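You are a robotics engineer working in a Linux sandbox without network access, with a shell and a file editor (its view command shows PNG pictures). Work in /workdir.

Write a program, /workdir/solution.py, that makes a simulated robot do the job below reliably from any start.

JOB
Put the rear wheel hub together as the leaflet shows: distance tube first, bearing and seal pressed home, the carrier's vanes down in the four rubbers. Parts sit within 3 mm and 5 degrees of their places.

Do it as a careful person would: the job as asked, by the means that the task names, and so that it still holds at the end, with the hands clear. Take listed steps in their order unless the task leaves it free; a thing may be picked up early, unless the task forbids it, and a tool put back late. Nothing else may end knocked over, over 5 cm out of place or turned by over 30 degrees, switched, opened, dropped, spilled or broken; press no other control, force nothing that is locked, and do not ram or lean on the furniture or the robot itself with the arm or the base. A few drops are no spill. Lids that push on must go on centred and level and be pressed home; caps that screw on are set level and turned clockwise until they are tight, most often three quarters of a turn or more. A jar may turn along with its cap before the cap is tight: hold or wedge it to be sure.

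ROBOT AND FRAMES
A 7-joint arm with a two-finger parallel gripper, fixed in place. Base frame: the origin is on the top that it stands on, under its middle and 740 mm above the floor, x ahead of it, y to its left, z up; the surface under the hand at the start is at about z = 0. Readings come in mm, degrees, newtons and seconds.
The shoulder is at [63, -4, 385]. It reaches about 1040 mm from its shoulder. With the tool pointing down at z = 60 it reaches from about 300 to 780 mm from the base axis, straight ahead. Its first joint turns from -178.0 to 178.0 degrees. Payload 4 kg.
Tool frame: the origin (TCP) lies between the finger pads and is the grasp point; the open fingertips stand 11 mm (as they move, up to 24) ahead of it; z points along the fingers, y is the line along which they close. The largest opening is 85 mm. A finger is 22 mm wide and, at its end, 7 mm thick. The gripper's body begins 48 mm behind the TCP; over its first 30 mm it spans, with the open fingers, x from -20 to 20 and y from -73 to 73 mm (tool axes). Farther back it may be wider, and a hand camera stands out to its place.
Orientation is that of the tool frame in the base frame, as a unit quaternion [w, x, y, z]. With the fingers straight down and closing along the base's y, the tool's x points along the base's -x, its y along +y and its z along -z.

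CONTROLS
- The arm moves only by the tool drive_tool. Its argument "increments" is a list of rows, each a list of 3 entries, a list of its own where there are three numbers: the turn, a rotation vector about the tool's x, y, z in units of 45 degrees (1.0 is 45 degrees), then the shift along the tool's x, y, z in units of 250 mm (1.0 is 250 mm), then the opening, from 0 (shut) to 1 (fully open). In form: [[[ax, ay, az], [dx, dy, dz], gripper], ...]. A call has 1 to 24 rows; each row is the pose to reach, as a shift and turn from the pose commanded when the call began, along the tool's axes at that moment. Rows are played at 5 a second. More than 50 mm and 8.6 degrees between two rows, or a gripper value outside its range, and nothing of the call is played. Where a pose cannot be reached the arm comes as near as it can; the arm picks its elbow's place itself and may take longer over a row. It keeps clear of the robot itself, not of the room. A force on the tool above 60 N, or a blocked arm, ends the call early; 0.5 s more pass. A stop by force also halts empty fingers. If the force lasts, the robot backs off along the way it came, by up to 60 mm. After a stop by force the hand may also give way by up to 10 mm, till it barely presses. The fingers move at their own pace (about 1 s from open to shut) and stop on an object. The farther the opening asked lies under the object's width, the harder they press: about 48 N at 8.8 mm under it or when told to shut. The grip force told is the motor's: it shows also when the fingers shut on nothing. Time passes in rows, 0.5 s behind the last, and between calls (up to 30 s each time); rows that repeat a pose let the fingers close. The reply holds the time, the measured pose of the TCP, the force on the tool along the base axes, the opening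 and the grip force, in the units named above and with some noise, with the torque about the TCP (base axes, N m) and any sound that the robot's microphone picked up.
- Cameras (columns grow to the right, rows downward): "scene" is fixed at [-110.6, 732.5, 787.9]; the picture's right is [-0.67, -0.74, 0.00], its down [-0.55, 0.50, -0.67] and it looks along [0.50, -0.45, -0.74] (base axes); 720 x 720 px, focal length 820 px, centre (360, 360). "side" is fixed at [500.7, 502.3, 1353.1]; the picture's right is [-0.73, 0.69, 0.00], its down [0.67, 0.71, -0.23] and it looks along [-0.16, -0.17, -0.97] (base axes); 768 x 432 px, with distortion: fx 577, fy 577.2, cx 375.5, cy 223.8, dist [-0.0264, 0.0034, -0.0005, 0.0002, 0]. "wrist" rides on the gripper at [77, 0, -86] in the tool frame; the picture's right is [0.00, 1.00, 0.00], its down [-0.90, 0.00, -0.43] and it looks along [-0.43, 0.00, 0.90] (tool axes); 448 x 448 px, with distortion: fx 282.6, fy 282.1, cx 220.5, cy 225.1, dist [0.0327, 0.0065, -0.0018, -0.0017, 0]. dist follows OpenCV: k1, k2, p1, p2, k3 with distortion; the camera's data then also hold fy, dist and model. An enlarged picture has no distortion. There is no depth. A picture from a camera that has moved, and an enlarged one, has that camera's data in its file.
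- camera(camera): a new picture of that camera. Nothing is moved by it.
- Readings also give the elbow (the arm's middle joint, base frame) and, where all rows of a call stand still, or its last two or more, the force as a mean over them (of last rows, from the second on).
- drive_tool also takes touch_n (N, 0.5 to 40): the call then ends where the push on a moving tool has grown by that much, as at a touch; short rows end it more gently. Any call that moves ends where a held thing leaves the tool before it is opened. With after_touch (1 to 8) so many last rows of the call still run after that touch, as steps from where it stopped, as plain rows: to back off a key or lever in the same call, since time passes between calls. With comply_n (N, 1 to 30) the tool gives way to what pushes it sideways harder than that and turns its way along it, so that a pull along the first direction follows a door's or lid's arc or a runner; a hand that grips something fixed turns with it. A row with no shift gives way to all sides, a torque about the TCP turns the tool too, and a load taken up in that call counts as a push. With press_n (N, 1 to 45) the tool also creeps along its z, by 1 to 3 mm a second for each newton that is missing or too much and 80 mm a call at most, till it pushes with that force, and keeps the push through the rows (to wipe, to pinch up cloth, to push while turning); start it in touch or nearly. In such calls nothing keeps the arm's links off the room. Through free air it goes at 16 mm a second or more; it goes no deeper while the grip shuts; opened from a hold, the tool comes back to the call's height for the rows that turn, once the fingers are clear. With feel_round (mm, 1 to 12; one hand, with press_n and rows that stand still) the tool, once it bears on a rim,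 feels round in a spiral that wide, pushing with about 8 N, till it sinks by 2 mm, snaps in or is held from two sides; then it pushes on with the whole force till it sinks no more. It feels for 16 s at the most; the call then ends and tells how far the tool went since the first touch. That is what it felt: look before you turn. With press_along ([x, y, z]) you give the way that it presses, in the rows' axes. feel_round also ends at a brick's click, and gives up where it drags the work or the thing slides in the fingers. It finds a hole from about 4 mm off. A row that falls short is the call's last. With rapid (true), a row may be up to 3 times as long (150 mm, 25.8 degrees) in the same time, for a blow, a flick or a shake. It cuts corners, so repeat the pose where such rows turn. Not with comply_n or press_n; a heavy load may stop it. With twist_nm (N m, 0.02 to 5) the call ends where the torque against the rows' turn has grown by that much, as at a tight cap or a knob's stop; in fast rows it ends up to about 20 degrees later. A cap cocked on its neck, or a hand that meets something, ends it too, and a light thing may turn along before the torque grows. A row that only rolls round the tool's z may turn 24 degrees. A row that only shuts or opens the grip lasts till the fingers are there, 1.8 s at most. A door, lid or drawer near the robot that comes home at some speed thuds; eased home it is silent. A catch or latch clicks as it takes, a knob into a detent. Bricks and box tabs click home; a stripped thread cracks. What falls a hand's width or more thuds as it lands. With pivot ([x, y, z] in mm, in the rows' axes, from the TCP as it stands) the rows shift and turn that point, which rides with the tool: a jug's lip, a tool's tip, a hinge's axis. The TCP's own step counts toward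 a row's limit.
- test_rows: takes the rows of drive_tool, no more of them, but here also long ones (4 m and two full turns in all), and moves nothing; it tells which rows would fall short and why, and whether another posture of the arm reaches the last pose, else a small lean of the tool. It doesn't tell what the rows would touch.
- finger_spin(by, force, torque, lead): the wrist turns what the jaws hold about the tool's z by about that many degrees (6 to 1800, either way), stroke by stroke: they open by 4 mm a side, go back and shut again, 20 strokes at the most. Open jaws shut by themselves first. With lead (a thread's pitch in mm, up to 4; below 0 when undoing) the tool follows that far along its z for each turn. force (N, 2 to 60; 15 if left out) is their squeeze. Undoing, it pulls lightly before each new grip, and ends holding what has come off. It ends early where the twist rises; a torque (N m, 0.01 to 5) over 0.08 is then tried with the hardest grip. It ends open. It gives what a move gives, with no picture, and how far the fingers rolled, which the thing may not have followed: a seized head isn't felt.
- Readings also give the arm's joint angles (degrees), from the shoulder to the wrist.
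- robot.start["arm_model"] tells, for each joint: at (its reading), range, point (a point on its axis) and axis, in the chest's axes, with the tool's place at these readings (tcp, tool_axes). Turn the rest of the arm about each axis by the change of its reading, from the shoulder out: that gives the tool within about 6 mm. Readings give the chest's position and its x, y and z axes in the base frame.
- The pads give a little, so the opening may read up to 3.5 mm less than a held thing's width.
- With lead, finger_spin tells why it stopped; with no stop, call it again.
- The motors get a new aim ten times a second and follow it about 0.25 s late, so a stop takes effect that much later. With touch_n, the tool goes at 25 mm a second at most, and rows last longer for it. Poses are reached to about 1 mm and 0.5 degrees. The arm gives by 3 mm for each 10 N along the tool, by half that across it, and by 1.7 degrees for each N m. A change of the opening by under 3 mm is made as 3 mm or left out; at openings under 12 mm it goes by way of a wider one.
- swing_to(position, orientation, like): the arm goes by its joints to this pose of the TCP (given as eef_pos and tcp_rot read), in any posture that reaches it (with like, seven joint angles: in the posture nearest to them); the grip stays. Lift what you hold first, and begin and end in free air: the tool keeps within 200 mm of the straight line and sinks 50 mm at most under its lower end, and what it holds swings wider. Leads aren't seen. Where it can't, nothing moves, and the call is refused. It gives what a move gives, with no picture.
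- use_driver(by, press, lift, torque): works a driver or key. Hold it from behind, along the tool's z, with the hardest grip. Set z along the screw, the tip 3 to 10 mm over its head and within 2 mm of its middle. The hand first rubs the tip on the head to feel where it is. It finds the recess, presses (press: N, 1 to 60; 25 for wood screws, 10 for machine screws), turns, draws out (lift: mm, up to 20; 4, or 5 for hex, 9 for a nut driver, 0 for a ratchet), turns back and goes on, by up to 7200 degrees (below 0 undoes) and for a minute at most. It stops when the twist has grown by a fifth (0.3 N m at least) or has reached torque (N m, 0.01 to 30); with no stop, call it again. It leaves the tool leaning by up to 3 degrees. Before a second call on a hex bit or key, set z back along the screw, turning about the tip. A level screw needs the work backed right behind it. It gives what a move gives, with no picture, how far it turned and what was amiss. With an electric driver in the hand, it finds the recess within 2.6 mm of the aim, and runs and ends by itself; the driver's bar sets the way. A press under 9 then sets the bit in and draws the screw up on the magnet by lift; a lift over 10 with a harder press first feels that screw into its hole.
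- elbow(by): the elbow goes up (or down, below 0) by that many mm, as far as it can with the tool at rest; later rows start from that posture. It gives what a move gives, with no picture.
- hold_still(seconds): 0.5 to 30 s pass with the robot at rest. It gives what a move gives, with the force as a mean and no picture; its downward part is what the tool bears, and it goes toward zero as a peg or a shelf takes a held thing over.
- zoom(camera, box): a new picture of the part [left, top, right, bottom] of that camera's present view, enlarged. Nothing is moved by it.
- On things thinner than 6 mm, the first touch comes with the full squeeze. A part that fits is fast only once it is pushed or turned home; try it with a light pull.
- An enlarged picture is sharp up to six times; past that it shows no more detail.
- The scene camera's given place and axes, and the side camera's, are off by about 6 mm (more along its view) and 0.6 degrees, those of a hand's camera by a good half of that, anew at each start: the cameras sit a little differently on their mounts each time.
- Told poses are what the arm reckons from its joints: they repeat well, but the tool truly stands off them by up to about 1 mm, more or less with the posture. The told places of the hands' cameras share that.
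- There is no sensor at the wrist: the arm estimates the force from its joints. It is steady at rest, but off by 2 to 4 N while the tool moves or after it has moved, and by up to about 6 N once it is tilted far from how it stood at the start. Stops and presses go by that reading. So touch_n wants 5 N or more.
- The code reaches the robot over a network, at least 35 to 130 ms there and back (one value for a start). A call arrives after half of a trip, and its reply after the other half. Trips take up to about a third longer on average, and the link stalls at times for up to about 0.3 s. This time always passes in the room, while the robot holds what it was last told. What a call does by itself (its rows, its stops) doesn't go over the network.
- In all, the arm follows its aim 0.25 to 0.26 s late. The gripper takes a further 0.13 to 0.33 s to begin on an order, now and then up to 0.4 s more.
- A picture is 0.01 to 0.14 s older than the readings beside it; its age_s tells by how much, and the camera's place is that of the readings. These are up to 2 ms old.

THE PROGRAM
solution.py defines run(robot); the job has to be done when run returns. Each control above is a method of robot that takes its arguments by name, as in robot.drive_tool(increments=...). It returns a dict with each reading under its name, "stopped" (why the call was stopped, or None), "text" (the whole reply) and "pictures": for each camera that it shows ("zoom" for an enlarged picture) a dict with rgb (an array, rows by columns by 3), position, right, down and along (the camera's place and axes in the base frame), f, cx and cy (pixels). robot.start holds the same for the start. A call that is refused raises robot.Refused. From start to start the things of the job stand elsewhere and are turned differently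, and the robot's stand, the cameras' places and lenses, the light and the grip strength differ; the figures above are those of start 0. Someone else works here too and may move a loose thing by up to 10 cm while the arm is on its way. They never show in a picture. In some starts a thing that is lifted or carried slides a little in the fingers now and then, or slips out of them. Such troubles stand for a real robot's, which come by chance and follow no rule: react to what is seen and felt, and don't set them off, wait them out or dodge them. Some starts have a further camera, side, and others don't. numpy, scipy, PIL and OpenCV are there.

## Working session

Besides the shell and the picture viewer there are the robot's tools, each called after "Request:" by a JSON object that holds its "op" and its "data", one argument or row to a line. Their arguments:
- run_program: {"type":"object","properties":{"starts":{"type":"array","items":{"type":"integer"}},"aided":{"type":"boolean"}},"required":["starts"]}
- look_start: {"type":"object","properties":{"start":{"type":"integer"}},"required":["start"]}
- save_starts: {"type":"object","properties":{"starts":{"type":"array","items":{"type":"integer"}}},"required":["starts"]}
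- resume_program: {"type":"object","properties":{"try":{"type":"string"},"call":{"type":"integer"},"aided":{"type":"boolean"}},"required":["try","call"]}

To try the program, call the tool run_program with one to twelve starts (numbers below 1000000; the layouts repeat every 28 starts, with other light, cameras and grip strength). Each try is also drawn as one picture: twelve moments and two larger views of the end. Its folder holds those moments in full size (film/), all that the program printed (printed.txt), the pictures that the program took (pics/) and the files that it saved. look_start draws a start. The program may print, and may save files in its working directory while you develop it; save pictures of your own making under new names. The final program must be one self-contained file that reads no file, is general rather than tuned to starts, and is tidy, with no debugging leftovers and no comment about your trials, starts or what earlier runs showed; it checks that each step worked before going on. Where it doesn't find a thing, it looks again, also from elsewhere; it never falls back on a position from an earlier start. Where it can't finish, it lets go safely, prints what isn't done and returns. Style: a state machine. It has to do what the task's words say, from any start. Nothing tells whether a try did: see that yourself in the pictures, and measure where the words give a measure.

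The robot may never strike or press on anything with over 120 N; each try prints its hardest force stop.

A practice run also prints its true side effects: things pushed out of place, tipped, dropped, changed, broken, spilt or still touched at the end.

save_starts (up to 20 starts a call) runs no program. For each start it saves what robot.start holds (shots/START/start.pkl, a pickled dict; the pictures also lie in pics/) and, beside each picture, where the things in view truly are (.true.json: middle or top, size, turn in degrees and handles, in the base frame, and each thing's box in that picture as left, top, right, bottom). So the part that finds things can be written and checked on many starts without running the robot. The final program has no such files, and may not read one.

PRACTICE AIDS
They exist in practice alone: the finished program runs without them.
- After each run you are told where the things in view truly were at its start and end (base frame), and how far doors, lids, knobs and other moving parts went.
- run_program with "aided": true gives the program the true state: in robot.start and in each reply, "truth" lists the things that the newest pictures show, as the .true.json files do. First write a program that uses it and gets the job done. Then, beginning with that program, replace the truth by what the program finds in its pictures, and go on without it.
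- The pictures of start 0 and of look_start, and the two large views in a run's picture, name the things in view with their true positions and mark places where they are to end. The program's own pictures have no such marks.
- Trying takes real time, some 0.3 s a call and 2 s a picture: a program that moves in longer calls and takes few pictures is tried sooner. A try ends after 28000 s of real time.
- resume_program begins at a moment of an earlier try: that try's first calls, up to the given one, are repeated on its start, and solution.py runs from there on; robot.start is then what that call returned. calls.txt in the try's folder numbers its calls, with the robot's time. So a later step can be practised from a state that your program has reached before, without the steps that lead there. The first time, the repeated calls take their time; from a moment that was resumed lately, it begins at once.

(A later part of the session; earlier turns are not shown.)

```bash
cd /workdir && cat src/a3_parts.py src/a4_view.py src/a8_bench.py
```

```text
# ---------------------------------------------------------------- the parts

@dataclass(frozen=True)
class Part:
    name: str
    height: float
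    radius: float
    colour: str
    rings: tuple = ()       # its round edges, as (radius, z)
    face: tuple = (0, 0)    # the radii between which the colour shows from above
    home: float = 0.0       # the height of its top in the finished hub
    entry: float = 0.0      # the height of the rim that its foot goes through
    width: float = 0.0      # the gripper's opening on it
    depth: float = 0.0      # how far below its top the fingertips take it
    most_pitch: float = 0.0  # the tool's steepest pitch with which it can be put in
    pushes: tuple = (8, 20)  # the forces up to which it is lowered in the fingers
    press_opening: float = 0.0
    press_forces: tuple = (10,)
    snaps: bool = False
    tips: tuple = ()        # the turns about its y axis in which it can lie when fallen

    @property
    def sided(self):
        return 180 in self.tips


HUB = Part("hub", 78, 73, "grey", face=(57, 66), home=78,
           rings=((19.7, 0), (28.97, 0), (57.35, 0), (61.7, 0),
                  (18.7, -1), (29.95, -1), (56.35, -1), (62.55, -1)))
TUBE = Part("distance tube", 55, 10, "grey", face=(6.6, 9.2),
            rings=((6.4, 0), (9.25, 0), (10.1, -0.9)),
            home=69.5, entry=78, width=20, depth=9, most_pitch=50, tips=(90,))
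BEARING = Part("bearing", 12, 18.5, "grey", face=(15.7, 18),
               rings=((6.45, 0), (8.85, 0), (15.6, 0), (17.9, 0)),
               home=82, entry=78, width=36.7, depth=7, most_pitch=10,
               press_opening=24, press_forces=(30, 45, 54), snaps=True, tips=(90,))
RUBBER = Part("rubber", 28, 38, "black",
              home=86, entry=78, width=25.3, depth=11, most_pitch=10,
              pushes=(24, 36), press_forces=(28, 42), tips=(90, 180, 270))
CARRIER = Part("sprocket carrier", 54, 73, "grey", face=(19, 64),
               rings=((18.65, 0), (23.55, 0), (17.6, -1), (34.9, -20)),
               home=120, entry=86, width=48, depth=13, most_pitch=28,
               pushes=(14, 26), press_opening=34, press_forces=(25, 42))
SEAL = Part("dust seal", 9, 17.5, "red", face=(13, 17.2),
            rings=((13.7, 0), (14.9, 0), (15.8, 0), (17.5, -1), (12.45, -1)),
            home=124.3, entry=120, width=9.9, depth=5.5, most_pitch=0,
            press_opening=22, press_forces=(30, 45, 54), snaps=True, tips=(90, 180))
COLLAR = Part("collar", 25, 12.4, "gold", face=(6.8, 11.8),
              rings=((6.45, 0), (11.5, 0), (12.3, -0.9)),
              home=135.3, entry=124.3, width=24.8, depth=9, most_pitch=50,
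              pushes=(6,), press_forces=(15, 30), tips=(90,))
CAPPED_HUB = replace(CARRIER, name="hub with its carrier", height=CARRIER.home)
LEAFLET_ORDER = (TUBE, BEARING, RUBBER, RUBBER, RUBBER, RUBBER, CARRIER, SEAL, COLLAR)

SPROCKET_HEIGHT = 97.5      # of its top in the finished hub
SEAL_SQUASHED = 21          # the opening that holds the seal from outside
POCKET_RADIUS = 40.2        # from the hub's axis to a seated rubber's origin
RUBBER_WAIST = 2.0          # from a rubber's origin out to the middle of the grip
RUBBER_LENGTH = 73.0
RUBBER_SQUASH = 0.955       # its width in the grip, as a share of its free width
LOBE_SIDE = [(-8.7, 4.9), (15.4, 4.9), (13.3, 16.2), (8.5, 27.1), (1.4, 37), (-15.4, 20.3)]
LOBE_END = [(-7.8, 6), (14.1, 5.6), (12.1, 15.9), (7.65, 26.4), (1.6, 35), (-13.5, 19.8)]
LOBE = np.array([(x, y, z) for polygon, z in (
    (LOBE_END, -28), (LOBE_SIDE, -25.8), (LOBE_SIDE, -2.2), (LOBE_END, 0)) for x, y in polygon])
RUBBER_BODIES = (LOBE, LOBE * [1, -1, 1], box_corners((-6.3, 11.9), (-6, 6), (-28, -24.7)))

# An outline is an array of points on a part's edges, each with a second point just beside it.


def ring_outline(radius, z, middle=(0, 0)):
    angles = np.linspace(0, 360, int(30 + 1.2 * radius), endpoint=False)
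    return radius * np.stack([unit(angles), unit(angles + 1)], axis=1) + [*middle, z]


def line_outline(start, end):
    parts = np.linspace(0.12, 0.88, int(np.linalg.norm(np.subtract(end, start)) / 1.6) + 2)
    return start + (parts[:, None, None] + [[0], [0.01]]) * np.subtract(end, start)


def fourfold(outline, first=0.0):
    return np.concatenate([apply(upright([0, 0, 0], first + 90 * k), outline) for k in range(4)])


RIBS = fourfold(np.concatenate([line_outline([31, y, z], [56, y, z]) for y, z in (
    (1.6, 0), (-1.6, 0), (2.5, -0.9), (-2.5, -0.9))]), 45)
HEXAGON = [46, 0, -16.6] + 6.25 * unit(np.arange(30.0, 391, 60))
NUTS = fourfold(np.concatenate([ring_outline(3.95, -15.6, (46, 0)),
                                *map(line_outline, HEXAGON, HEXAGON[1:])]))


def hulls_of(view, bodies, pose):
    return [cv2.convexHull(view.project(apply(pose, body)).astype(np.float32)) for body in bodies]


def rings_of(part):
    return np.concatenate([ring_outline(*ring) for ring in part.rings])


def outline_of(part, view, pose):
    """The edges to look for: a standing round part's rings, or else the silhouette."""
    if part.rings and stands(pose):
        return rings_of(part)
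    bodies = bodies_of(part)
    hulls, kept = hulls_of(view, bodies, pose), []
    for body, own in zip(bodies[:2], hulls):
        pixels = view.project(apply(pose, body)).astype(np.float32)
        corners = body[cv2.convexHull(pixels, returnPoints=False).ravel()]
        edge = np.concatenate([line_outline(a, b) for a, b in zip(corners, np.roll(corners, 1, 0))])
        kept += [pair for pair, pixel in zip(edge, view.project(apply(pose, edge[:, 0])))
                 if all(cv2.pointPolygonTest(hull, pixel.tolist(), True) < -1
                        for hull in hulls if hull is not own)]
    return np.array(kept)


def flank_of(part, view, pose):
    """The two sides of a plain cylinder and the near arc of its foot."""
    towards = heading(apply(inverse(pose), view.eye[:3, 3]))
    foot = ring_outline(part.radius - 0.3, 0.4 - part.height)
    sides = [line_outline(rim - [0, 0, 1], rim - [0, 0, part.height])
             for rim in part.radius * unit(towards + np.array([-84.0, 84.0]))]
    return np.concatenate([foot[foot[:, 0] @ unit(towards) > 0.2 * part.radius], *sides])


def bodies_of(part):
    """Convex point sets that make up a part."""
    if part is RUBBER:
        return RUBBER_BODIES
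    layers = [(part.radius, 0, -part.height)]
    if part is HUB:
        layers = [(63, 8, -29), (part.radius, -27, -part.height)]
    elif part.rings == CARRIER.rings:
        layers = [(25, 0, -20), (part.radius, -20, -part.height)]
    circle = unit(np.arange(0, 360, 15))
    return [np.concatenate([radius * circle + [0, 0, z] for z in ends]) for radius, *ends in layers]


def patches_of(part):
    """Sets of bodies that may show in a fallen part's colour; bare steel mirrors the bench."""
    if part.colour != "grey":
        return [bodies_of(part)]
    return [[box_corners((-0.8, -0.5), (-half, half), (-1, 0))
             * [part.radius, part.radius, part.height - 1] - [0, 0, 0.5]] for half in (0.5, 0.65, 0.8)]


def stands(pose):
    return pose[2, 2] > 0.5


def middle_of(part, pose):
    return apply(pose, [0, 0, -part.height / 2])


def to_rest(part, pose, place):
    """The shift that sets a part down on the bench with its middle over a place."""
    lowest = apply(pose, np.concatenate(bodies_of(part)))[:, 2].min()
    return np.array([*(place - middle_of(part, pose))[:2], -lowest])


def tips_needed(part, pose):
    """The quarter turns that it takes to stand a part the right way up."""
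    return round(1 - (pose[2, 2] if part.sided else abs(pose[2, 2])))


# ---------------------------------------------------------------- pictures

def blurred(image, sigma):
    return cv2.GaussianBlur(image, (0, 0), sigma)


def sample(image, pixels, blend=cv2.INTER_LINEAR):
    """The image's values at an array of pixel positions with two leading axes."""
    pixels = np.clip(pixels, -99, 9999).astype(np.float32)
    return cv2.remap(image, pixels[..., 0], pixels[..., 1], blend)


def slopes(logs, sigma):
    """Steps in brightness and in warmth, along the columns and along the rows."""
    smooth = blurred(np.dstack([logs.mean(axis=2), logs[..., 2] - logs[..., 0]]), sigma)
    return [2.5 * sigma * np.gradient(smooth, axis=axis) for axis in (1, 0)]


def edge_field(logs, sigma):
    """Per pixel the doubled direction of its edge, of length 0 (none) to 1 (clear)."""
    across, down = slopes(logs, sigma)
    xx, yy, xy = ((a * b).sum(axis=2) for a, b in ((across, across), (down, down), (across, down)))
    return np.dstack([xx - yy, 2 * xy]) / (xx + yy + 0.13 ** 2)[..., None]


class View:
    """A picture without distortion, and where it was taken from."""

    def __init__(self, picture, eye, tool=None):
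        self.rgb, self.eye, self.tool = picture["rgb"], eye, tool
        self.focal = picture["f"]
        self.centre = np.array([picture["cx"], picture["cy"]]) - 0.5
        self.logs = np.log(self.rgb.astype(np.float32) + 6)
        self.clear = np.zeros(self.rgb.shape[:2], np.float32)
        self.clear[3:-3, 3:-3] = 1

    def pixels_of(self, local):
        return self.centre + self.focal * local[..., :2] / np.maximum(local[..., 2:], 1)

    def project(self, points):
        return self.pixels_of(apply(inverse(self.eye), points))

    def point_at(self, pixel, height):
        ray = self.eye[:3, :3] @ np.append((pixel - self.centre) / self.focal, 1)
        return self.eye[:3, 3] + ray * (height - self.eye[2, 3]) / ray[2]

    def scale_at(self, point):
        """Pixels per mm at a point."""
        return self.focal / max(apply(inverse(self.eye), point)[2], 1)

    def hide(self, points):
        """Marks what a convex body covers as not to be looked at."""
        pixels = np.clip(self.project(points), -2e4, 2e4).astype(np.int32)
        cv2.fillConvexPoly(self.clear, cv2.convexHull(pixels), 0)

    def hide_part(self, part, pose):
        for body in bodies_of(part):
            self.hide(apply(pose, body))

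    def sees(self, points):
        return sample(self.clear, self.project(points).reshape(1, -1, 2))[0] > 0.9


class Eyes:
    """Takes views with the scene camera and with the wrist camera."""

    def __init__(self, robot, arm):
        self.robot, self.arm = robot, arm
        self.whole = {name: robot.camera(camera=name)["pictures"][name]
                      for name in ("scene", "wrist")}
        self.told_mount = inverse(arm.pose) @ self.told_eye(self.whole["wrist"])
        self.mount = self.told_mount
        self.scene_shift = np.zeros(3)

    @staticmethod
    def told_eye(picture):
        axes = np.array([picture[key] for key in ("right", "down", "along")], float)
        return pose_of(picture["position"], Rotation.from_matrix(axes.T).as_matrix())

    def zoom(self, camera, eye, point, size):
        """A picture of so many mm round a point. With no size, the point is given in
        shares of the whole picture, and the picture covers a good quarter of that."""
        whole = View(self.whole[camera], eye)
        limit = np.array(whole.rgb.shape[1::-1])
        half, middle = limit.min() / 2 - 0.01, limit / 2
        if size is not None:
            half = np.clip(whole.scale_at(point) * size / 2, half / 6, half)
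            middle = whole.project(point)
        elif point is not None:
            half, middle = 0.58 * half, limit * point
        middle = np.clip(middle, half, limit - half)
        box = [*(middle - half).tolist(), *(middle + half).tolist()]
        return self.robot.zoom(camera=camera, box=box)["pictures"]["zoom"]

    def scene(self, point=None, size=None):
        picture = self.zoom("scene", self.told_eye(self.whole["scene"]), point, size)
        view = View(picture, shifted(self.told_eye(picture), self.scene_shift))
        view.hide(apply(self.arm.pose, hand_points(self.arm.width)))
        return view

    def wrist(self, point=None, size=None):
        picture = self.zoom("wrist", self.arm.pose @ self.mount, point, size)
        # The camera's axes are told with more digits than the tool's quaternion.
        tool = pose_of(self.arm.pose[:3, 3],
                       (self.told_eye(picture) @ inverse(self.told_mount))[:3, :3])
        view = View(picture, tool @ self.mount, tool)
        for box in finger_boxes(self.arm.width):
            view.hide(apply(tool, box_corners(*box)))
        return view


# ---------------------------------------------------------------- keeping track of the bench

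SPOTTING_ORDER = (CARRIER, RUBBER, SEAL, COLLAR, BEARING, TUBE)
WORKING_RADIUS = 600.0      # the job's parts lie this near to the hub
PLAN_HALF = 90              # how far round the hub's axis strays are looked for
QUARTERS = ((0, 0), (0, 1), (1, 0), (1, 1))
# Spin, TCP height, pitch and the hub's x and y in the tool frame.
CALIBRATION_VIEWS = ((0, 200, 0, 0, 0), (0, 125, 0, 0, 0), (90, 125, 0, 0, 0), (90, 190, 0, 45, 50),
                     (-90, 190, 0, 45, -50), (-90, 125, 0, 0, 0), (0, 150, -22, 0, 0))


class Bench:
    """What is known of the hub and of the loose parts, and the looks that find it out."""

    def __init__(self, arm, eyes):
        self.arm, self.eyes = arm, eyes
        self.shape = HUB
        self.hub = upright([*arm.pose[:2, 3], HUB.height])  # its x points into a pocket
        self.wood = {}
        self.leads = []         # likely places of loose parts, as (score, part, pose)
        self.trodden = [self.hub[:2, 3]]    # places where the bench is known to be
        self.fallen = {}        # kinds of part that may have fallen over, and near where
        self.views = []
        self.tidy = None        # the hub from above, when nothing lay astray on it

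    @property
    def top(self):
        """The hub's pose at the height of its present top."""
        return raised(self.hub, self.shape.height - HUB.height)

    def look_from(self, target, slant, size, sides=None):
        self.arm.travel(viewpoint(self.arm, target[:3, 3], slant, self.trodden, sides))
        return self.eyes.wrist(target[:3, 3], size)

    def stations(self):
        """Places to look from: the hub, then a ring round it."""
        outwards = heading(self.hub[:3, 3] - SHOULDER)
        ring = [shifted(self.hub, 270 * unit(outwards + turn)) for turn in range(30, 390, 60)]
        return [self.hub] + [place for place in ring if apart(place, pose_of(SHOULDER)) > 200
                             and abs(heading(place[:3, 3] - SHOULDER)) < LEFTMOST]

    # The hub

    def find_hub(self, shapes):
        """Spots the hub in either camera and confirms it from close by."""
        for station in [None] + self.stations():
            views = [] if station is None else [self.look_from(station, 15, 700)]
            for view in [self.eyes.scene()] + views:
                found = spot(view, wood_tint(view), shapes, self.hub[:3, 3], 800)
                for _, self.shape, lead in [find for find in found if find[0] > 0.3][:2]:
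                    if self.confirm_hub(lead):
                        return
        raise Setback("the hub is nowhere to be seen")

    def confirm_hub(self, lead):
        self.trodden.append(lead[:2, 3])
        view = self.look_from(lead, 20, 420)
        wood = wood_tint(view)
        for score, _, top in spot(view, wood, [self.shape], lead[:3, 3], 140)[:1]:
            if score > 0.3:
                self.hub = pose_of([*top[:2, 3], HUB.height], self.hub[:3, :3])
                self.wood.setdefault("wrist", wood)
                return True
        return False

    def calibrate_cameras(self):
        """Finds the wrist camera's true mount from views of the hub, then the scene camera's shift."""
        views, hubs = [], []
        outwards = heading(self.hub[:3, 3] - SHOULDER)
        for spin, height, pitch, x, y in CALIBRATION_VIEWS:
            rotation = pointing_down(outwards + spin, pitch)
            tool = pose_of([*self.hub[:2, 3], height] - rotation @ [x, y, 0], rotation)
            if self.arm.strain(tool) < 10:
                self.arm.travel(tool, 125 if views else SAFE_HEIGHT)
                views.append(self.eyes.wrist(self.hub[:3, 3], 150))
                hub, score = fit_hub_freely(views[-1], self.hub)
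                if score < 0.4:
                    raise Setback("the hub is not where it was")
                hubs.append(hub)
        mount, middle = calibrate(views, hubs, self.eyes.told_mount)
        self.hub = upright(middle)
        for view in views:
            view.eye = view.tool @ mount
        if len(views) < 4 or max(apart(fit_standing(view, HUB, self.hub, 3)[0], self.hub)
                                 for view in views) > 0.9:
            raise Setback("the views of the hub do not agree")
        self.eyes.mount = mount

    def refit_hub(self, view, slack, guide=None):
        """Updates the hub's pose from a close view of its top, or of a part that sits in it.

        Tells whether the hub is in the view.
        """
        guide = guide or self.shape
        pose, score = fit_standing(view, guide, raised(self.hub, guide.home - HUB.height), slack)
        if score < 0.36:
            return False
        if guide is HUB:
            turned, score = fit_turn(view, RIBS, pose)
            if score > 0.4:
                pose = turned
        self.hub = raised(pose, HUB.height - guide.home)
        return True

    def view_hub(self, shapes):
        """A view straight down on the hub, wherever it stands and whichever shape it has now."""
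        for _ in range(2):
            view = self.look_from(self.top, 0, 190)
            for self.shape in shapes:
                if self.refit_hub(view, 8):
                    return view
            self.find_hub(shapes)
        raise Setback("the hub cannot be made out")

    def seats(self, part):
        """The poses that a part may have in the finished hub."""
        turns = range(0, 360, 90 if part in (RUBBER, CARRIER) else 15)
        offset = pose_of([POCKET_RADIUS * (part is RUBBER), 0, part.home - HUB.height])
        return [self.hub @ upright([0, 0, 0], turn) @ offset for turn in turns]

    def filled_pockets(self, view):
        """Which pockets look dark from above, beside the hub's rim."""
        def light(pose, points):
            return np.median(sample(view.logs.mean(axis=2), view.project(apply(pose, points))[None]))

        rim = light(self.hub, ring_outline(59.5, 0)[:, 0])
        lobe = ring_outline(6, 0, (1, 17))[:, 0]
        return {index for index, seat in enumerate(self.seats(RUBBER))
                if max(light(seat, lobe), light(seat, lobe * [1, -1, 1])) < rim - 0.8}

    def shows_in_hub(self, view, part):
        """Whether a round part shows on the hub's axis, at about its height."""
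        seat = self.seats(part)[0]
        pose, score = fit_standing(view, part, seat, 2)
        face = view.project(apply(pose, ring_outline(np.mean(part.face), 0)))
        tinted = part.colour == "grey" or sample(
            colours(view, self.wood["wrist"])[part.colour], face).mean() > 0.4
        return tinted and score > (0.56 if part is CARRIER else 0.68) and apart(pose, seat) < 2.5

    def plan_of(self, view, image):
        """An image of a view from above, redrawn in the hub's own axes at 1 mm a pixel."""
        return sample(image, view.project(apply(self.top, level_grid([0, 0], PLAN_HALF, 1, 0))))

    def note_tidy(self, view):
        self.tidy = self.plan_of(view, blurred(view.logs, 0.9)), self.plan_of(view, view.clear)

    def stray_in(self, view, part):
        """Where a part has come to lie on the hub: its middle, the heading across it, its width."""
        now, (before, clear) = self.plan_of(view, blurred(view.logs, 0.9)), self.tidy
        mask = clear * self.plan_of(view, view.clear) > 0.9
        now -= np.median((now - before)[mask], axis=0)
        near = np.ones((3, 3))
        change = np.maximum(now - cv2.dilate(before, near), cv2.erode(before, near) - now)
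        mask &= change.max(axis=2) > 0.25
        if part.colour in ("red", "gold"):
            mask &= self.plan_of(view, colours(view, self.wood["wrist"])[part.colour]) > 0.5
        mask = cv2.circle(np.zeros(mask.shape, np.uint8), (PLAN_HALF,) * 2, PLAN_HALF, 1, -1) & mask
        for step, size in ((cv2.MORPH_OPEN, 2), (cv2.MORPH_CLOSE, 9)):
            mask = cv2.morphologyEx(mask, step, np.ones((size, size)))
        contours = cv2.findContours(mask, cv2.RETR_EXTERNAL, cv2.CHAIN_APPROX_SIMPLE)[0]
        for contour in sorted(contours, key=cv2.contourArea)[-1:]:
            middle, (length, width), turn = cv2.minAreaRect(contour)
            middle = np.subtract(middle, PLAN_HALF)
            if cv2.contourArea(contour) > 130 and np.linalg.norm(middle) < HUB.radius:
                across = heading(self.hub[:, 0]) + turn + 90 * (width < length)
                return apply(self.top, [*middle, 0]), across, min(length, width)
        return None

    # The loose parts

    def note(self, view, camera, middle, half):
        """Adds what a view shows to the leads, and returns those finds, best first."""
        clear = view.clear.copy()
        view.hide_part(self.shape, self.top)
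        view.hide(box_corners(*PLATE))
        found = spot(view, self.wood[camera], SPOTTING_ORDER, middle[:3, 3], half, self.fallen)
        view.clear = clear
        found = [find for find in found if find[0] > 0.24
                 and HUB.radius < apart(find[2], self.hub) < WORKING_RADIUS]
        self.trodden += [pose[:2, 3] for score, _, pose in found if score > 0.62 and stands(pose)
                         and outside(pose[:, 3], self.trodden) > 1]
        found = [find for find in found if outside(find[2][:, 3], self.trodden) < STRAY + 50]
        self.leads += found
        return sorted(found, key=lambda find: -find[0])

    def survey(self, station):
        """Looks over the bench with both cameras."""
        self.note(self.look_from(station, 15, 700), "wrist", station, 400)
        view = self.eyes.scene()
        wood = self.wood.setdefault("scene", wood_tint(view))
        for score, _, top in spot(view, wood, [self.shape], self.hub[:3, 3], 50)[:1]:
            self.eyes.scene_shift += (score > 0.35) * (self.top - top)[:3, 3]
        for quarter in QUARTERS:
            self.note(self.eyes.scene(quarter), "scene", self.hub, WORKING_RADIUS)
            if station is not self.hub:
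                self.note(self.eyes.wrist(quarter), "wrist", station, 400)

    def forget(self, place, part=None):
        self.leads = [lead for lead in self.leads
                      if apart(lead[2], place) > 30 or part not in (None, lead[1])]

    def fit(self, view, part, guess, slack):
        """Fits a part by its edges, or a fallen round one by its patch of colour."""
        if part is RUBBER or stands(guess):
            return fit_standing(view, part, guess, slack)
        tip = 90 if lean_of(guess) > 45 else 180
        fits = [(pose, score) for score, pose in spot_blobs(
                    view, colours(view, self.wood["wrist"]), part, tip)
                if np.linalg.norm(middle_of(part, pose) - middle_of(part, guess)) < slack + 3]
        return max(fits, key=lambda fit: fit[1], default=(guess, 0))

    def measure(self, part, guess, slack):
        """A resting part's exact pose as seen from where the hand is, and its score."""
        view = self.eyes.wrist(middle_of(part, guess), max(2 * part.radius, part.height) + 50)
        pose, score = self.fit(view, part, guess, slack)
        if part is CARRIER:
            pose, nuts = fit_turn(view, NUTS, pose)
            score = min(score + 0.15, nuts + 0.1)
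        return pose, score

    def confirm(self, part, lead, sides):
        """The exact pose of the part at a lead, or None if it is not there."""
        self.views = [self.look_from(lead, CAMERA_SLANT, 340, sides)]
        guesses = [pose for _, kind, pose in self.note(self.views[0], "wrist", lead, 165)
                   if kind is part and np.linalg.norm(
                       middle_of(part, pose) - middle_of(part, lead)) < 35]
        fits = sorted((self.measure(part, guess, 6) for guess in guesses[:4]),
                      key=lambda fit: -fit[1])
        for pose, score in fits:
            if score > 0.55 and stands(pose) and not (part is RUBBER and part in self.fallen):
                return pose
        fits = [(pose, score) for pose, score in fits if score > 0.3]
        return self.confirm_fallen(part, lead, fits) if fits and part in self.fallen else None

    def confirm_fallen(self, part, lead, fits):
        """Decides by a second view how a part lies: for a rubber along its slot, else from above."""
        middle = pose_of(middle_of(part, fits[0][0]))
        clear_side = heading((self.views[0].eye - middle)[:, 3])
        along_slot = [side for side in heading(fits[0][0][:, 1]) + np.array([-90, 90])
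                      if abs(wrap(side - clear_side)) < 110]
        view = (self.look_from(middle, CAMERA_SLANT, 120, along_slot) if part is RUBBER
                else self.look_from(middle, 0, 120))
        refits = [(*self.fit(view, part, pose, 4), score) for pose, score in fits]
        pose, *scores = max(refits, key=lambda refit: sum(refit[1:]))
        if np.mean(scores) < (0.55 if part is RUBBER else 0.4):
            return None
        if part is RUBBER:
            return with_bridge_placed(view, pose)
        # On its edge a round part looks alike from both sides; the lead tells how it was set down.
        reversed_ = lean_of(pose) > 45 and pose[:3, 2] @ lead[:3, 2] < 0
        return turned_over(part, pose) if reversed_ else pose

    def find(self, part):
        """Follows the leads to a part, surveying the bench when they run out; gives its pose or None.

        A good lead that comes up again gets a second look, from the hub's side.
        """
        followed = []

        def looks_at(pose):
            return sum(apart(pose, other) < 30 for other in followed)

        for station in [None, *self.fallen.get(part, ()), *self.stations()]:
            if station is not None:
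                self.survey(station)
            for _ in range(4):
                leads = [(score - apart(pose, self.hub) / 3000, pose)
                         for score, kind, pose in self.leads
                         if kind is part and looks_at(pose) <= (score > 0.5)]
                if not leads:
                    break
                _, lead = max(leads, key=lambda lead: lead[0])
                hub_side = heading((self.hub - lead)[:, 3]) + np.array([0, -30, 30])
                self.forget(lead, part)
                pose = self.confirm(part, lead, hub_side if looks_at(lead) else None)
                if pose is not None:
                    self.trodden += [pose[:2, 3]] * int(stands(pose))
                    return pose
                followed.append(lead)
        self.fallen.setdefault(part, [])
        return None

    def room_round(self, part, pose):
        """The free room round a part that has just been found; a fallen one needs more."""
        if stands(pose):
            self.views.append(self.look_from(pose, 0, 380))
        else:
            along = 90 * unit(next(grips_of(part, pose))[0].yaw)
            self.views += [self.look_from(shifted(pose, side * along), 0, 700) for side in (-1, 1)]
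        return FreeSpace(self.views, self.wood["wrist"], pose[:3, 3], 180 if stands(pose) else 290,
                         self.shape, self.top, without=(part, pose))

    def room_to_park(self, part, pose):
        """The free room round the hub, and the places in it for a part, as (point, room)."""
        between = shifted(self.hub, 150 * unit(heading((pose - self.hub)[:, 3])))
        views = self.views + [self.look_from(target, 0, 700) for target in (between, self.hub)]
        space = FreeSpace(views, self.wood["wrist"], self.hub[:3, 3], 450, self.shape, self.top,
                          without=(part, pose))
        points = level_grid(self.hub[:3, 3], 300, 25, 0).reshape(-1, 3)
        points = points[[outside(point, self.trodden) < 10 for point in points]]
        room = np.minimum(space.seen_gaps(points), space.solid_gaps(points) - 15) - part.radius
        return space, [(points[index], room[index])
                       for index in np.argsort(-room) if room[index] > 10]
```

```bash
cd /workdir && cat src/a5_fit.py src/a6_find.py src/a7_plan.py
```

```text
# ---------------------------------------------------------------- fitting outlines to pictures

def nudged(pose, axes, six):
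    """The pose after a shift and a turn about its origin, both given in some axes."""
    return pose_of(pose[:3, 3] + axes @ six[:3], rotation_of(axes @ six[3:]) @ pose[:3, :3])


def search(view, outline, pose, spans, step, axes=np.eye(3)):
    """Tries a grid of nudges (spans: three shifts, three turns); gives the best pose and its score.

    The score is the share of the outline that lies along clear edges of the picture.
    """
    lever = np.linalg.norm(outline[:, 0], axis=1).mean()
    steps = [step] * 3 + [np.degrees(step / lever)] * 3
    grid = box_corners(*(np.arange(-round(span / size), round(span / size) + 1) * size
                         for span, size in zip(spans, steps)))
    field = edge_field(view.logs, max(0.6 * step * view.scale_at(pose[:3, 3]), 0.8))
    field *= view.clear[..., None]
    to_eye = inverse(view.eye)
    rotations = to_eye[:3, :3] @ rotation_of(grid[:, 3:] @ axes.T) @ pose[:3, :3]
    origins = apply(to_eye, pose[:3, 3] + grid[:, :3] @ axes.T)
    local = outline.reshape(-1, 3).astype(np.float32) @ rotations.transpose(0, 2, 1).astype(
        np.float32) + origins[:, None].astype(np.float32)
    pixels = view.pixels_of(local)
    across, down = np.moveaxis(pixels[:, 1::2] - pixels[:, ::2], -1, 0)
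    found = sample(field, pixels[:, ::2])
    agreement = (found[..., 0] * (down ** 2 - across ** 2) - found[..., 1] * 2 * across * down) / (
        across ** 2 + down ** 2 + 1e-12)
    best = agreement.sum(axis=1).argmax()
    pose = nudged(pose, axes, grid[best])
    seen = max(view.sees(apply(pose, outline[:, 0])).sum(), 0.3 * len(outline))
    return pose, agreement[best].sum() / seen


def match(view, outline, pose):
    """Finds the picture's edges right beside an outline: points, pixels and normals per mm."""
    scale = view.scale_at(pose[:3, 3])
    pixels, beside = np.moveaxis(view.project(apply(pose, outline)), 1, 0)
    normals = (beside - pixels) @ [[0, 1], [-1, 0]]
    normals /= np.linalg.norm(normals, axis=1, keepdims=True) + 1e-9
    offsets = np.linspace(-1, 1, 25) * max(0.5 * scale, 1.3)
    probes = pixels[:, None] + normals[:, None] * offsets[:, None]
    across, down = (sample(slope, probes, cv2.INTER_CUBIC)
                    for slope in slopes(view.logs, max(0.13 * scale, 0.7)))
    strength = np.linalg.norm(across * normals[:, None, :1] + down * normals[:, None, 1:], axis=2)
    peak = strength.argmax(axis=1)
    good = ((peak > 0) & (peak < len(offsets) - 1) & (strength.max(axis=1) > 0.07)
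            & (sample(view.clear, probes).min(axis=1) > 0.9))
    return outline[good, 0], (pixels + normals * offsets[peak, None])[good], normals[good] / scale


def solve(views, matches, to_eyes, spreads):
    """Robust least squares for the numbers that lay matched points on their edges.

    to_eyes(numbers) gives the part's pose in each camera; spreads tell how far each
    number is expected to be from zero (0: it is fixed).
    """
    def misses(numbers):
        return np.concatenate([
            ((view.pixels_of(apply(to_eye, points)) - pixels) * normals).sum(axis=1)
            for view, (points, pixels, normals), to_eye in zip(views, matches, to_eyes(numbers))])

    spreads = np.array(spreads, float)
    basis = np.diag(spreads)[spreads > 0]
    values = np.zeros(len(basis))
    for noise in (3, 1, 0.4, 0.2, 0.12, 0.12):
        miss = misses(values @ basis)
        slope = np.stack([misses(values @ basis + 1e-3 * row) - miss for row in basis], 1) / 1e-3
        trust = 25 * len(views) / max(len(miss), 25) / (0.12 ** 2 * (1 + (miss / noise) ** 2))
        values -= np.linalg.solve(slope.T @ (trust[:, None] * slope) + np.eye(len(basis)),
                                  slope.T @ (trust * miss) + values)
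    return values @ basis


def refine(view, outline, pose, spreads, axes=np.eye(3)):
    """Polishes a pose that is already within half a millimetre; gives it and its score."""
    to_eye, start = inverse(view.eye), pose
    for _ in range(2):
        six = solve([view], [match(view, outline, pose)],
                    lambda six: [to_eye @ nudged(start, axes, six)], spreads)
        pose = nudged(start, axes, six)
    return search(view, outline, pose, [0] * 6, 0.25)


def fit_standing(view, part, pose, slack):
    """The pose and score of a part that rests level within slack mm of a guess."""
    turns = part is RUBBER or lean_of(pose) > 45
    step = max(slack / 7, 0.3)
    pose, _ = search(view, outline_of(part, view, pose), pose,
                     [slack, slack, 0, 0, 0, turns * min(3 * slack, 18)], step)
    while step > 0.3:
        slack, step = 1.6 * step, max(step / 3, 0.3)
        pose, _ = search(view, outline_of(part, view, pose), pose,
                         [slack, slack, 0, 0, 0, turns * 2.5 * slack], step)
    return refine(view, outline_of(part, view, pose), pose, [2, 2, 0, 0, 0, turns * 3])


def fit_turn(view, marks, pose):
    """The turn about its axis of a part with marks at every quarter turn, and its score."""
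    pose, _ = search(view, marks, pose, [0, 0, 0, 0, 0, 46], 0.9)
    return search(view, marks, pose, [0, 0, 0, 0, 0, 1.5], 0.15)


def fit_held(view, part, pose):
    """The pose and score of a held part, which may have slid or swivelled between the pads."""
    def outline_at(pose):
        outline = outline_of(part, view, pose)
        if part is RUBBER:
            return outline * [RUBBER_SQUASH, 1, 1]
        return np.concatenate([outline, NUTS if part is CARRIER else flank_of(part, view, pose)])

    axes, turn = view.tool[:3, :3], 2 * (part in (RUBBER, CARRIER))
    steady, _ = search(view, outline_at(pose), pose, [0.8, 0.8, 0, 0, 0, turn], 0.4, axes)
    steady, steady_score = refine(view, outline_at(steady), steady, [2, 2, 0, 0, 0, turn], axes)
    slid, _ = search(view, outline_at(pose), pose, [9, 0, 9, 0, 25, 0], 1.1, axes)
    slid, _ = search(view, outline_at(slid), slid, [2, 0.8, 2.8, 0, 4, 0], 0.4, axes)
    slid, slid_score = refine(view, outline_at(slid), slid, [2, 2, 2, 0.5, 3, turn], axes)
    return (slid, slid_score) if slid_score > steady_score + 0.12 else (steady, steady_score)


def fit_hub_freely(view, hub):
    """The hub's pose and score in a view whose camera is not yet calibrated."""
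    outline, axes = rings_of(HUB), view.eye[:3, :3]
    hub, _ = search(view, outline[:len(outline) // 2:2], hub, [10, 10, 12, 0, 0, 0], 1.5, axes)
    hub, _ = search(view, outline, hub, [1.5, 1.5, 4, 0, 0, 0], 0.4, axes)
    return refine(view, outline, hub, [2, 2, 4, 0.3, 0.3, 0], axes)


def calibrate(views, hubs, told_mount):
    """The wrist camera's true mount, from the hub's pose as fitted in each view."""
    matches = [match(view, rings_of(HUB), hub) for view, hub in zip(views, hubs)]
    middle = np.median([hub[:3, 3] for hub in hubs], axis=0) * [1, 1, 0] + [0, 0, HUB.height]

    def to_eyes(numbers):
        return [inverse(view.tool @ told_mount @ twist(numbers[:6]))
                @ pose_of(middle + numbers[6:], hub[:3, :3]) for view, hub in zip(views, hubs)]

    numbers = solve(views, matches, to_eyes, [5, 5, 8, 0.5, 0.5, 0.4, 10, 10, 0.02])
    return told_mount @ twist(numbers[:6]), middle + numbers[6:]


# ---------------------------------------------------------------- finding things on the bench

def level_grid(middle, half, grain, height):
    """Points of a level rectangle; columns go along x and rows along y."""
    x, y = np.meshgrid(*(at + np.arange(-side, side + grain / 2, grain)
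                         for at, side in zip(middle, np.broadcast_to(half, 2))))
    return np.dstack([x, y, np.full_like(x, height)])


def tints(logs):
    """Green over red and blue over green, as logarithms."""
    return np.diff(blurred(logs, 0.9), axis=2)


def wood_tint(view):
    """The bench's tint in this camera, from the middle of a view of the working area."""
    points = level_grid(view.point_at(np.array(view.clear.shape) / 2, 0), 200, 4, 0)
    found = sample(tints(view.logs), view.project(points)).reshape(-1, 2)[view.sees(points)]
    warmth = found.sum(axis=1)
    return np.median(found[np.abs(warmth - np.percentile(warmth, 35)) < 0.1], axis=0)


def colours(view, wood):
    """Masks of the parts' colours and of the bare bench."""
    green, blue = np.moveaxis(tints(view.logs) - wood, -1, 0)
    light = blurred(view.logs.mean(axis=2), 0.9)
    masks = {"grey": green + blue > 0.33,
             "red": (green < -0.2) & (blue - green > 0.27),
             "gold": (blue < -0.33) & (green > -0.3)}
    plain = ~(masks["grey"] | masks["red"] | masks["gold"])
    dark = np.percentile(light[plain] if plain.any() else light, 75) - light
    masks["black"] = (dark > 0.3) & (dark + 1.5 * (green + blue) > 0.8)
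    masks["wood"] = plain & ~masks["black"]
    return {name: (mask * view.clear).astype(np.float32) for name, mask in masks.items()}


def spot_round(view, masks, part, middle, half):
    """Likely places of a round part, as (score, pose), by its rings and its colour."""
    grain = 2.0 if part.radius > 30 else 0.8
    points = level_grid(middle, half, 20, part.height).reshape(-1, 3)
    points = points[view.sees(points)]
    if len(points) < 4:
        return []
    middle = (points.max(axis=0) + points.min(axis=0)) / 2
    points = level_grid(middle, np.ptp(points[:, :2], axis=0) / 2 + 30, grain, part.height)
    pixels = view.project(points)
    soft = max(0.45 * grain * view.scale_at(middle), 0.4)
    field = edge_field(sample(blurred(view.logs, soft), pixels), 0.8)
    field *= sample(view.clear, pixels)[..., None]
    offsets = level_grid([0, 0], grain * round((part.radius + 18) / grain), grain, 0)
    radius, angle = np.linalg.norm(offsets, axis=2), np.arctan2(offsets[..., 1], offsets[..., 0])

    def mean_over(image, weights, turn=1.0):
        return cv2.filter2D(image, -1, (turn * weights / weights.sum()).astype(np.float32),
                            borderType=cv2.BORDER_CONSTANT)

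    def share(colour, inner, outer):
        return mean_over(sample(masks[colour], pixels), (radius >= inner) & (radius <= outer))

    rings = sum(np.exp(-((radius - ring) / (0.7 * grain)) ** 2) / ring
                for ring, z in part.rings if z == 0)
    score = (mean_over(field[..., 0], rings, np.cos(2 * angle))
             + mean_over(field[..., 1], rings, np.sin(2 * angle))).clip(0)
    score *= share(part.colour, *part.face)
    score *= (share("wood", part.radius + 6, part.radius + 18) / 0.45).clip(0.3, 1)
    peaks = (score == cv2.dilate(score, np.ones((15, 15)))) & (score > 0.15)
    return [(score[at], upright(points[at])) for at in zip(*np.nonzero(peaks))]


def silhouette_of(view, bodies, pose):
    mask = np.zeros(view.clear.shape, np.uint8)
    for hull in hulls_of(view, bodies, pose):
        cv2.fillConvexPoly(mask, np.round(hull * 16).astype(np.int32), 1, shift=4)
    return mask


def blobs_of(view, masks, colour):
    """The patches of a colour that have bare bench round a good part of them."""
    scale = view.scale_at(view.point_at(np.array(view.clear.shape) / 2, 0))
    speck, gap, border = (np.ones((2 * int(reach * scale) + 1,) * 2) for reach in (1.2, 2.6, 8))
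    mask = (masks[colour] > (masks["black"] if colour == "grey" else 0)).astype(np.uint8)
    if colour in ("black", "grey"):
        mask = cv2.morphologyEx(mask, cv2.MORPH_OPEN, speck)
    mask = cv2.morphologyEx(mask, cv2.MORPH_CLOSE, gap)
    for contour in cv2.findContours(mask, cv2.RETR_EXTERNAL, cv2.CHAIN_APPROX_SIMPLE)[0]:
        if 100 < cv2.contourArea(contour) / scale ** 2 < 9000:
            blob = cv2.drawContours(np.zeros_like(mask), [contour], 0, 1, cv2.FILLED)
            if masks["wood"][cv2.dilate(blob, border) > blob].mean() > 0.25:
                yield blob


def overlap_of(blob, drawn, reach):
    """The best overlap of a silhouette with the piece of a blob round it, and the shift to it."""
    rim = cv2.dilate(drawn, np.ones((2 * reach + 1,) * 2)) - drawn
    (left, top, wide, high), (x, y, width, height) = cv2.boundingRect(blob), cv2.boundingRect(rim)
    piece = np.pad(blob[top:top + high, left:left + wide], ((height // 2,) * 2, (width // 2,) * 2))
    inside, beside = (cv2.matchTemplate(piece, mask[y:y + height, x:x + width], cv2.TM_CCORR)
                      for mask in (drawn, rim))
    _, best, _, at = cv2.minMaxLoc(inside / (cv2.countNonZero(drawn) + beside))
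    return best, np.array([left - width // 2 - x, top - height // 2 - y]) + at


def spot_blobs(view, masks, part, tip, crowded=False):
    """Likely poses of a part that is tipped so far, as (score, pose), by colour and shape.

    Where it is crowded, the part may be only a piece of a blob.
    """
    found, area = [], cv2.countNonZero
    yaws = range(0, 360, 10) if part.sided else range(0, 180, 5)
    for blob in blobs_of(view, masks, part.colour):
        pixel = np.argwhere(blob).mean(axis=0)[::-1]
        place, trials = view.point_at(pixel, 12), []
        for yaw, bodies in itertools.product(yaws, patches_of(part)):
            pose = upright([0, 0, 0], yaw) @ twist([0, 0, 0, 0, tip, 0])
            pose = shifted(pose, to_rest(part, pose, place))
            drawn = silhouette_of(view, bodies, pose)
            share = area(drawn) / area(blob)
            if (0.2 if crowded else 0.6) < share < 1.8:
                overlap, shift = overlap_of(blob, drawn, int(8 * view.scale_at(place)) + 1)
                trials.append(((2.5 * overlap - 1.5) * min(share + 0.3, 1),
                               shifted(pose, view.point_at(pixel + shift, 12) - place)))
        found += sorted(trials, key=lambda trial: trial[0])[-1:]
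    return found


def turned_over(part, pose):
    return pose @ twist([0, 0, -part.height, 180, 0, 0])


def with_bridge_placed(view, pose):
    """A rubber's pose or that of its twin turned over, from a view along its slot.

    Where the bridge is not, the warm colour of the bench shows through.
    """
    poses = pose, turned_over(RUBBER, pose)
    own, other = (silhouette_of(view, RUBBER_BODIES, each) for each in poses)
    bridges = [view.logs[cv2.erode(mask, np.ones((5, 5))) * view.clear > 0]
               for mask in (own & (1 - other), other & (1 - own))]
    if min(map(len, bridges)) < 6 * view.scale_at(pose[:3, 3]) ** 2:
        return None
    return poses[np.argmin([np.median(logs[:, 0] - logs[:, 2]) for logs in bridges])]


def spot(view, wood, parts, middle, half, fallen=()):
    """Likely poses of these parts round a point, as (score, part, pose).

    What a clear find covers is ruled out for the parts after it. The kinds
    in fallen are also looked for in the ways that they can lie.
    """
    masks, found = colours(view, wood), []
    free = view.clear.copy()

    def is_open(part, pose):
        point = middle_of(part, pose) if lean_of(pose) > 45 else pose[:3, 3]
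        return (np.abs(point - middle)[:2].max() < half
                and sample(free, view.project(point[None, None]))[0, 0] > 0.5)

    for part in parts:
        crowded = part is RUBBER and part in fallen
        places = (spot_blobs(view, masks, part, 0, crowded) if part is RUBBER
                  else spot_round(view, masks, part, middle, half))
        # A rubber that lies upside down has the shape of a standing one.
        found += [(score, part, pose) for tip in part.tips * (part in fallen)
                  if (part, tip) != (RUBBER, 180)
                  for score, pose in spot_blobs(view, masks, part, tip, crowded)
                  if is_open(part, pose)]
        for score, pose in sorted(places, key=lambda place: -place[0]):
            if is_open(part, pose):
                found.append((score, part, pose))
                if score > 0.4:
                    free[silhouette_of(view, bodies_of(part), pose) > 0] = 0
    return found


# ---------------------------------------------------------------- planning

PLATE = ((-90.0, 124.0), (-130.0, 219.0), (65.0, 108.0))    # the robot's base plate
POLE, POLE_RADIUS = np.array([-45.0, 170.0]), 25.0          # which stands on it
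CAMERA_SLANT = 25.5     # between the wrist camera's view and the fingers
STRAY = 210.0           # this far from where parts stand, the hand is still clear of the walls
PITCHES = (0, 5, -5, 10, -10, 16, -16, 22, -22, 28, -28, 35, -35, 42, -42)
TIPPING_PITCHES = (-53, 37)     # a quarter turn apart, with the camera clear of the bench


class FreeSpace:
    """The room round a point that is seen to be free: all that lies before bare bench.

    Higher up, only the white and grey of leaflets and walls count as taken.
    """

    GRAIN, LAYER, LAYERS = 3.0, 10.0, 28

    def __init__(self, views, wood, middle, half, hub_shape, hub_top, without=None):
        self.points = level_grid(middle, half, self.GRAIN, 0)
        self.hub_bodies = [apply(hub_top, body) for body in bodies_of(hub_shape)]
        masks = []
        for view in views:
            seen = colours(view, wood)
            masks.append(np.dstack([seen["wood"], view.clear - seen["grey"]]))
            if without:
                size = int(7 * view.scale_at(without[1][:3, 3])) | 1
                own = silhouette_of(view, bodies_of(without[0]), without[1])
                masks[-1][cv2.dilate(own, np.ones((size, size))) > 0] = 1
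        free = self.solid_gaps(self.points) < 6
        gaps = []
        for z in self.LAYER * np.arange(self.LAYERS):
            for view, mask in zip(views, masks):
                free |= sample(mask, view.project(self.points + [0, 0, z]))[..., int(z > 65)] > 0.5
            taken = cv2.morphologyEx((~free).astype(np.uint8), cv2.MORPH_OPEN, np.ones((2, 2)))
            inside, outside = (cv2.distanceTransform(side, cv2.DIST_L2, 3)
                               for side in (taken, 1 - taken))
            gaps.append(np.minimum(outside - inside, 100) * self.GRAIN)
        self.gaps = np.array(gaps + [np.full(free.shape, 100 * self.GRAIN)])

    def solid_gaps(self, points):
        """Each point's distance from the things of known shape: the plate, its pole and the hub."""
        low, high = np.array(PLATE).T
        gaps = [np.maximum((low - points)[..., :2].max(axis=-1), (points - high).max(axis=-1)),
                np.linalg.norm(points[..., :2] - POLE, axis=-1) - POLE_RADIUS]
        for body in self.hub_bodies:
            level = np.linalg.norm(points[..., :2] - body[:, :2].mean(axis=0), axis=-1)
            gaps.append(np.maximum(level - np.ptp(body[:, 0]) / 2, points[..., 2] - body[:, 2].max()))
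        return np.min(gaps, axis=0)

    def seen_gaps(self, points):
        """Each point's level distance from whatever else may be there; below 0 it is inside."""
        cells = np.round((points - self.points[0, 0]) / [self.GRAIN, self.GRAIN, self.LAYER]
                         - [0, 0, 0.5]).astype(int)
        column, row, layer = np.moveaxis(cells.clip(0, np.array(self.gaps.shape[::-1]) - 1), -1, 0)
        return self.gaps[layer, row, column]

    def crowding(self, points):
        """The cost of putting the hand's points there. High up the map errs on the safe side."""
        gaps, low = self.seen_gaps(points), points[:, 2] < 65
        solid_gap = self.solid_gaps(points).min()
        if solid_gap < 0:
            return np.inf
        sure_gap = min(gaps[low].min(initial=99), solid_gap)
        return (max(11 - sure_gap, 0) / 4) ** 2 + max(12 - gaps[~low].min(initial=99), 0) / 7


@dataclass(frozen=True)
class Grasp:
    yaw: float
    width: float            # the opening expected on the part
    opening: float          # on the way in and out
    shut: float = 0.0       # the opening asked to hold it
    aside: float = 0.0      # from the part's middle to the TCP, along the closing direction
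    direct: bool = False    # whether the part can go into the hub in this grip
    pitch: float = 0.0
    tipping: float = 0.0    # the change of pitch before the part is set down again

    def tool(self, part, pose):
        """The tool's pose on a resting part."""
        rotation, slope = pointing_down(self.yaw, self.pitch), np.sin(np.radians(abs(self.pitch)))
        middle = middle_of(part, pose)
        # A pitched finger goes off centre, to keep its lower corner above the bench.
        if not stands(pose):
            across, depth = np.clip(13 - (middle[2] - 2.5) / max(slope, 0.01), 0, 8), middle[2] + 4
        elif part is RUBBER:
            across, depth = 0, part.depth + FINGER_HALF_WIDTH * slope
        else:
            across, depth = min(abs(self.pitch) / 4, 5), part.depth
        height = max(2 * middle[2] - depth, 2.5 + (FINGER_HALF_WIDTH - across) * slope)
        offset = [-across * np.sign(self.pitch), self.aside, -fingertip(self.width)]
        return pose_of([*middle[:2], height] + rotation @ offset, rotation)

    def tipped(self, pose):
        """The part's pose after the tipping, but for a shift."""
        axis = unit(self.yaw + 90.0)
        return pose_of(pose[:3, 3], rotation_of(self.tipping * axis) @ pose[:3, :3])


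def grips_of(part, pose):
    """The ways that plumb fingers can close on a resting part, and whether each can tip it."""
    lying = lean_of(pose) > 45
    if part is RUBBER:
        yaw = heading(pose[:, 1]) + 90
        wide = Grasp(0, RUBBER_LENGTH, WIDEST, RUBBER_LENGTH - 8)
    else:
        yaw = heading(pose[:, 2 if lying else 0])
        # Squashed from outside, the seal can be moved but not put in.
        wide = (Grasp(0, SEAL_SQUASHED, 46, SEAL_SQUASHED) if part is SEAL
                else Grasp(0, part.width, part.width + 13, direct=True))
    for turn in range(0, 360, 180 if lying or part is RUBBER else 15):
        yield replace(wide, yaw=yaw + turn), True
        if lying:
            yield Grasp(yaw + turn + 90, part.height, part.height + 14), False
        elif part is RUBBER:
            aside = RUBBER_WAIST * np.sign(unit(yaw + turn) @ pose[:3, 0])
            yield Grasp(yaw + turn + 90, part.width, 37, aside=aside, direct=True), False
        elif part is SEAL and stands(pose):
            for aside in (-12.5, 12.5):
                yield Grasp(yaw + turn, part.width, 18, aside=aside, direct=True), False


def grasps_of(part, pose):
    """All the ways to take a resting part."""
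    for grip, tips in grips_of(part, pose):
        for pitch in PITCHES:
            direct = grip.direct and stands(pose) and abs(pitch) <= part.most_pitch
            if direct or not (part is SEAL and grip.aside):
                yield replace(grip, pitch=pitch, direct=direct)
        for first, last in (TIPPING_PITCHES, TIPPING_PITCHES[::-1]) if tips else ():
            grasp = replace(grip, pitch=first, tipping=last - first, direct=False)
            if tips_needed(part, grasp.tipped(pose)) < tips_needed(part, pose):
                yield grasp


def effort(arm, space, tool, opening, most):
    """The cost of a pose of the hand by its reach and its room; only reckoned up to a limit."""
    cost = arm.strain(tool, raised(tool, 30))
    if cost < most and np.isinf(arm.strain(arm.within_reach(raised(tool, SAFE_HEIGHT - tool[2, 3])))):
        return np.inf
    return cost + (cost < most and space.crowding(apply(tool, hand_points(opening))))


def choose_grasp(arm, space, part, pose, further_cost):
    """The cheapest grasp, or None if none is within reach."""
    best, least = None, np.inf
    for grasp in grasps_of(part, pose):
        tool = grasp.tool(part, pose)
        cost = (abs(grasp.pitch) / 9 + 3 * (not grasp.direct)
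                + 12 * tips_needed(part, grasp.tipped(pose)))
        if cost < least:
            cost += effort(arm, space, tool, grasp.opening, least - cost)
        if cost < least:
            cost += further_cost(grasp, inverse(tool) @ pose)
        if cost < least:
            best, least = grasp, cost
    return best


def choose_parking(arm, space, part, grasp, held, places):
    """The pose in which a held part is easiest to set down and to take anew, or None."""
    best, least = None, np.inf
    for (place, room), yaw in itertools.product(places, range(0, 360, 20)):
        tool = pose_of([0, 0, 0], pointing_down(yaw, grasp.pitch + grasp.tipping))
        tool = shifted(tool, to_rest(part, tool @ held, place))
        pose, cost = tool @ held, max(55 - room, 0) / 12
        if cost < least:
            cost += effort(arm, space, tool, grasp.opening, least - cost)
        if cost < least and tips_needed(part, pose):
            cost += min(effort(arm, space, again.tool(part, pose), again.opening, least - cost)
                        for again in grasps_of(part, pose) if again.tipping)
        elif cost < least:
            cost += 2 * arm.strain(pose_of([*place[:2], 20], pointing_down(heading(place))))
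        if cost < least:
            fingers = apply(tool, finger_corners(grasp.width))[:, 2].min()
            best, least = raised(pose, max(1.5 - fingers, 0)), cost
    return best


def choose_placing(arm, places, held):
    """Of the poses that a held part may be put in, the easiest, as (strain, key)."""
    tools = {key: place @ inverse(held) for key, place in places.items()}
    return min((arm.strain(tool, raised(tool, 40)), key) for key, tool in tools.items())


def outside(point, places):
    """How far a point lies outside the convex hull of some places."""
    hull = cv2.convexHull(np.array(places, np.float32)[:, :2].copy())
    return -cv2.pointPolygonTest(hull, point[:2].tolist(), True)


def viewpoint(arm, target, slant, safe_places, sides=None):
    """A pose from which the wrist camera sees a point at about this slant from above.

    With sides, the camera stands off the point at one of these headings.
    """
    best, least = None, np.inf
    if sides is None:
        spins = np.array((0, 35, -35, 70, -70) + (100, -100) * (slant == 0))
        stances = itertools.product(heading(target - SHOULDER) + spins, {slant, -slant})
    else:
        stances = [stance for side in sides for stance in ((side, slant), (side + 180, -slant))]
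    for (yaw, wanted), pitch, off in itertools.product(stances, range(-40, 41, 5), (-10, 0, 8)):
        angle = CAMERA_SLANT + pitch + off
        rotation = pointing_down(yaw, pitch)
        camera = rotation @ [77, 0, -86]
        back = (SAFE_HEIGHT + camera[2] - target[2]) * np.tan(np.radians(angle))
        place = target + unit(yaw) * back - camera
        tool = pose_of([*place[:2], SAFE_HEIGHT], rotation)
        cost = ((angle - wanted) / 8) ** 2 + (pitch / 30) ** 2 + (off / 15) ** 2
        if cost < least:
            stray = max(outside(point, safe_places) for point in (place, wrist_of(tool) + SHOULDER))
            cost += arm.strain(tool) + (max(stray - 150, 0) / 15) ** 2 if stray < STRAY else np.inf
        if cost < least:
            best, least = tool, cost
    if best is None:
        raise Setback("a place is out of sight")
    return best
```

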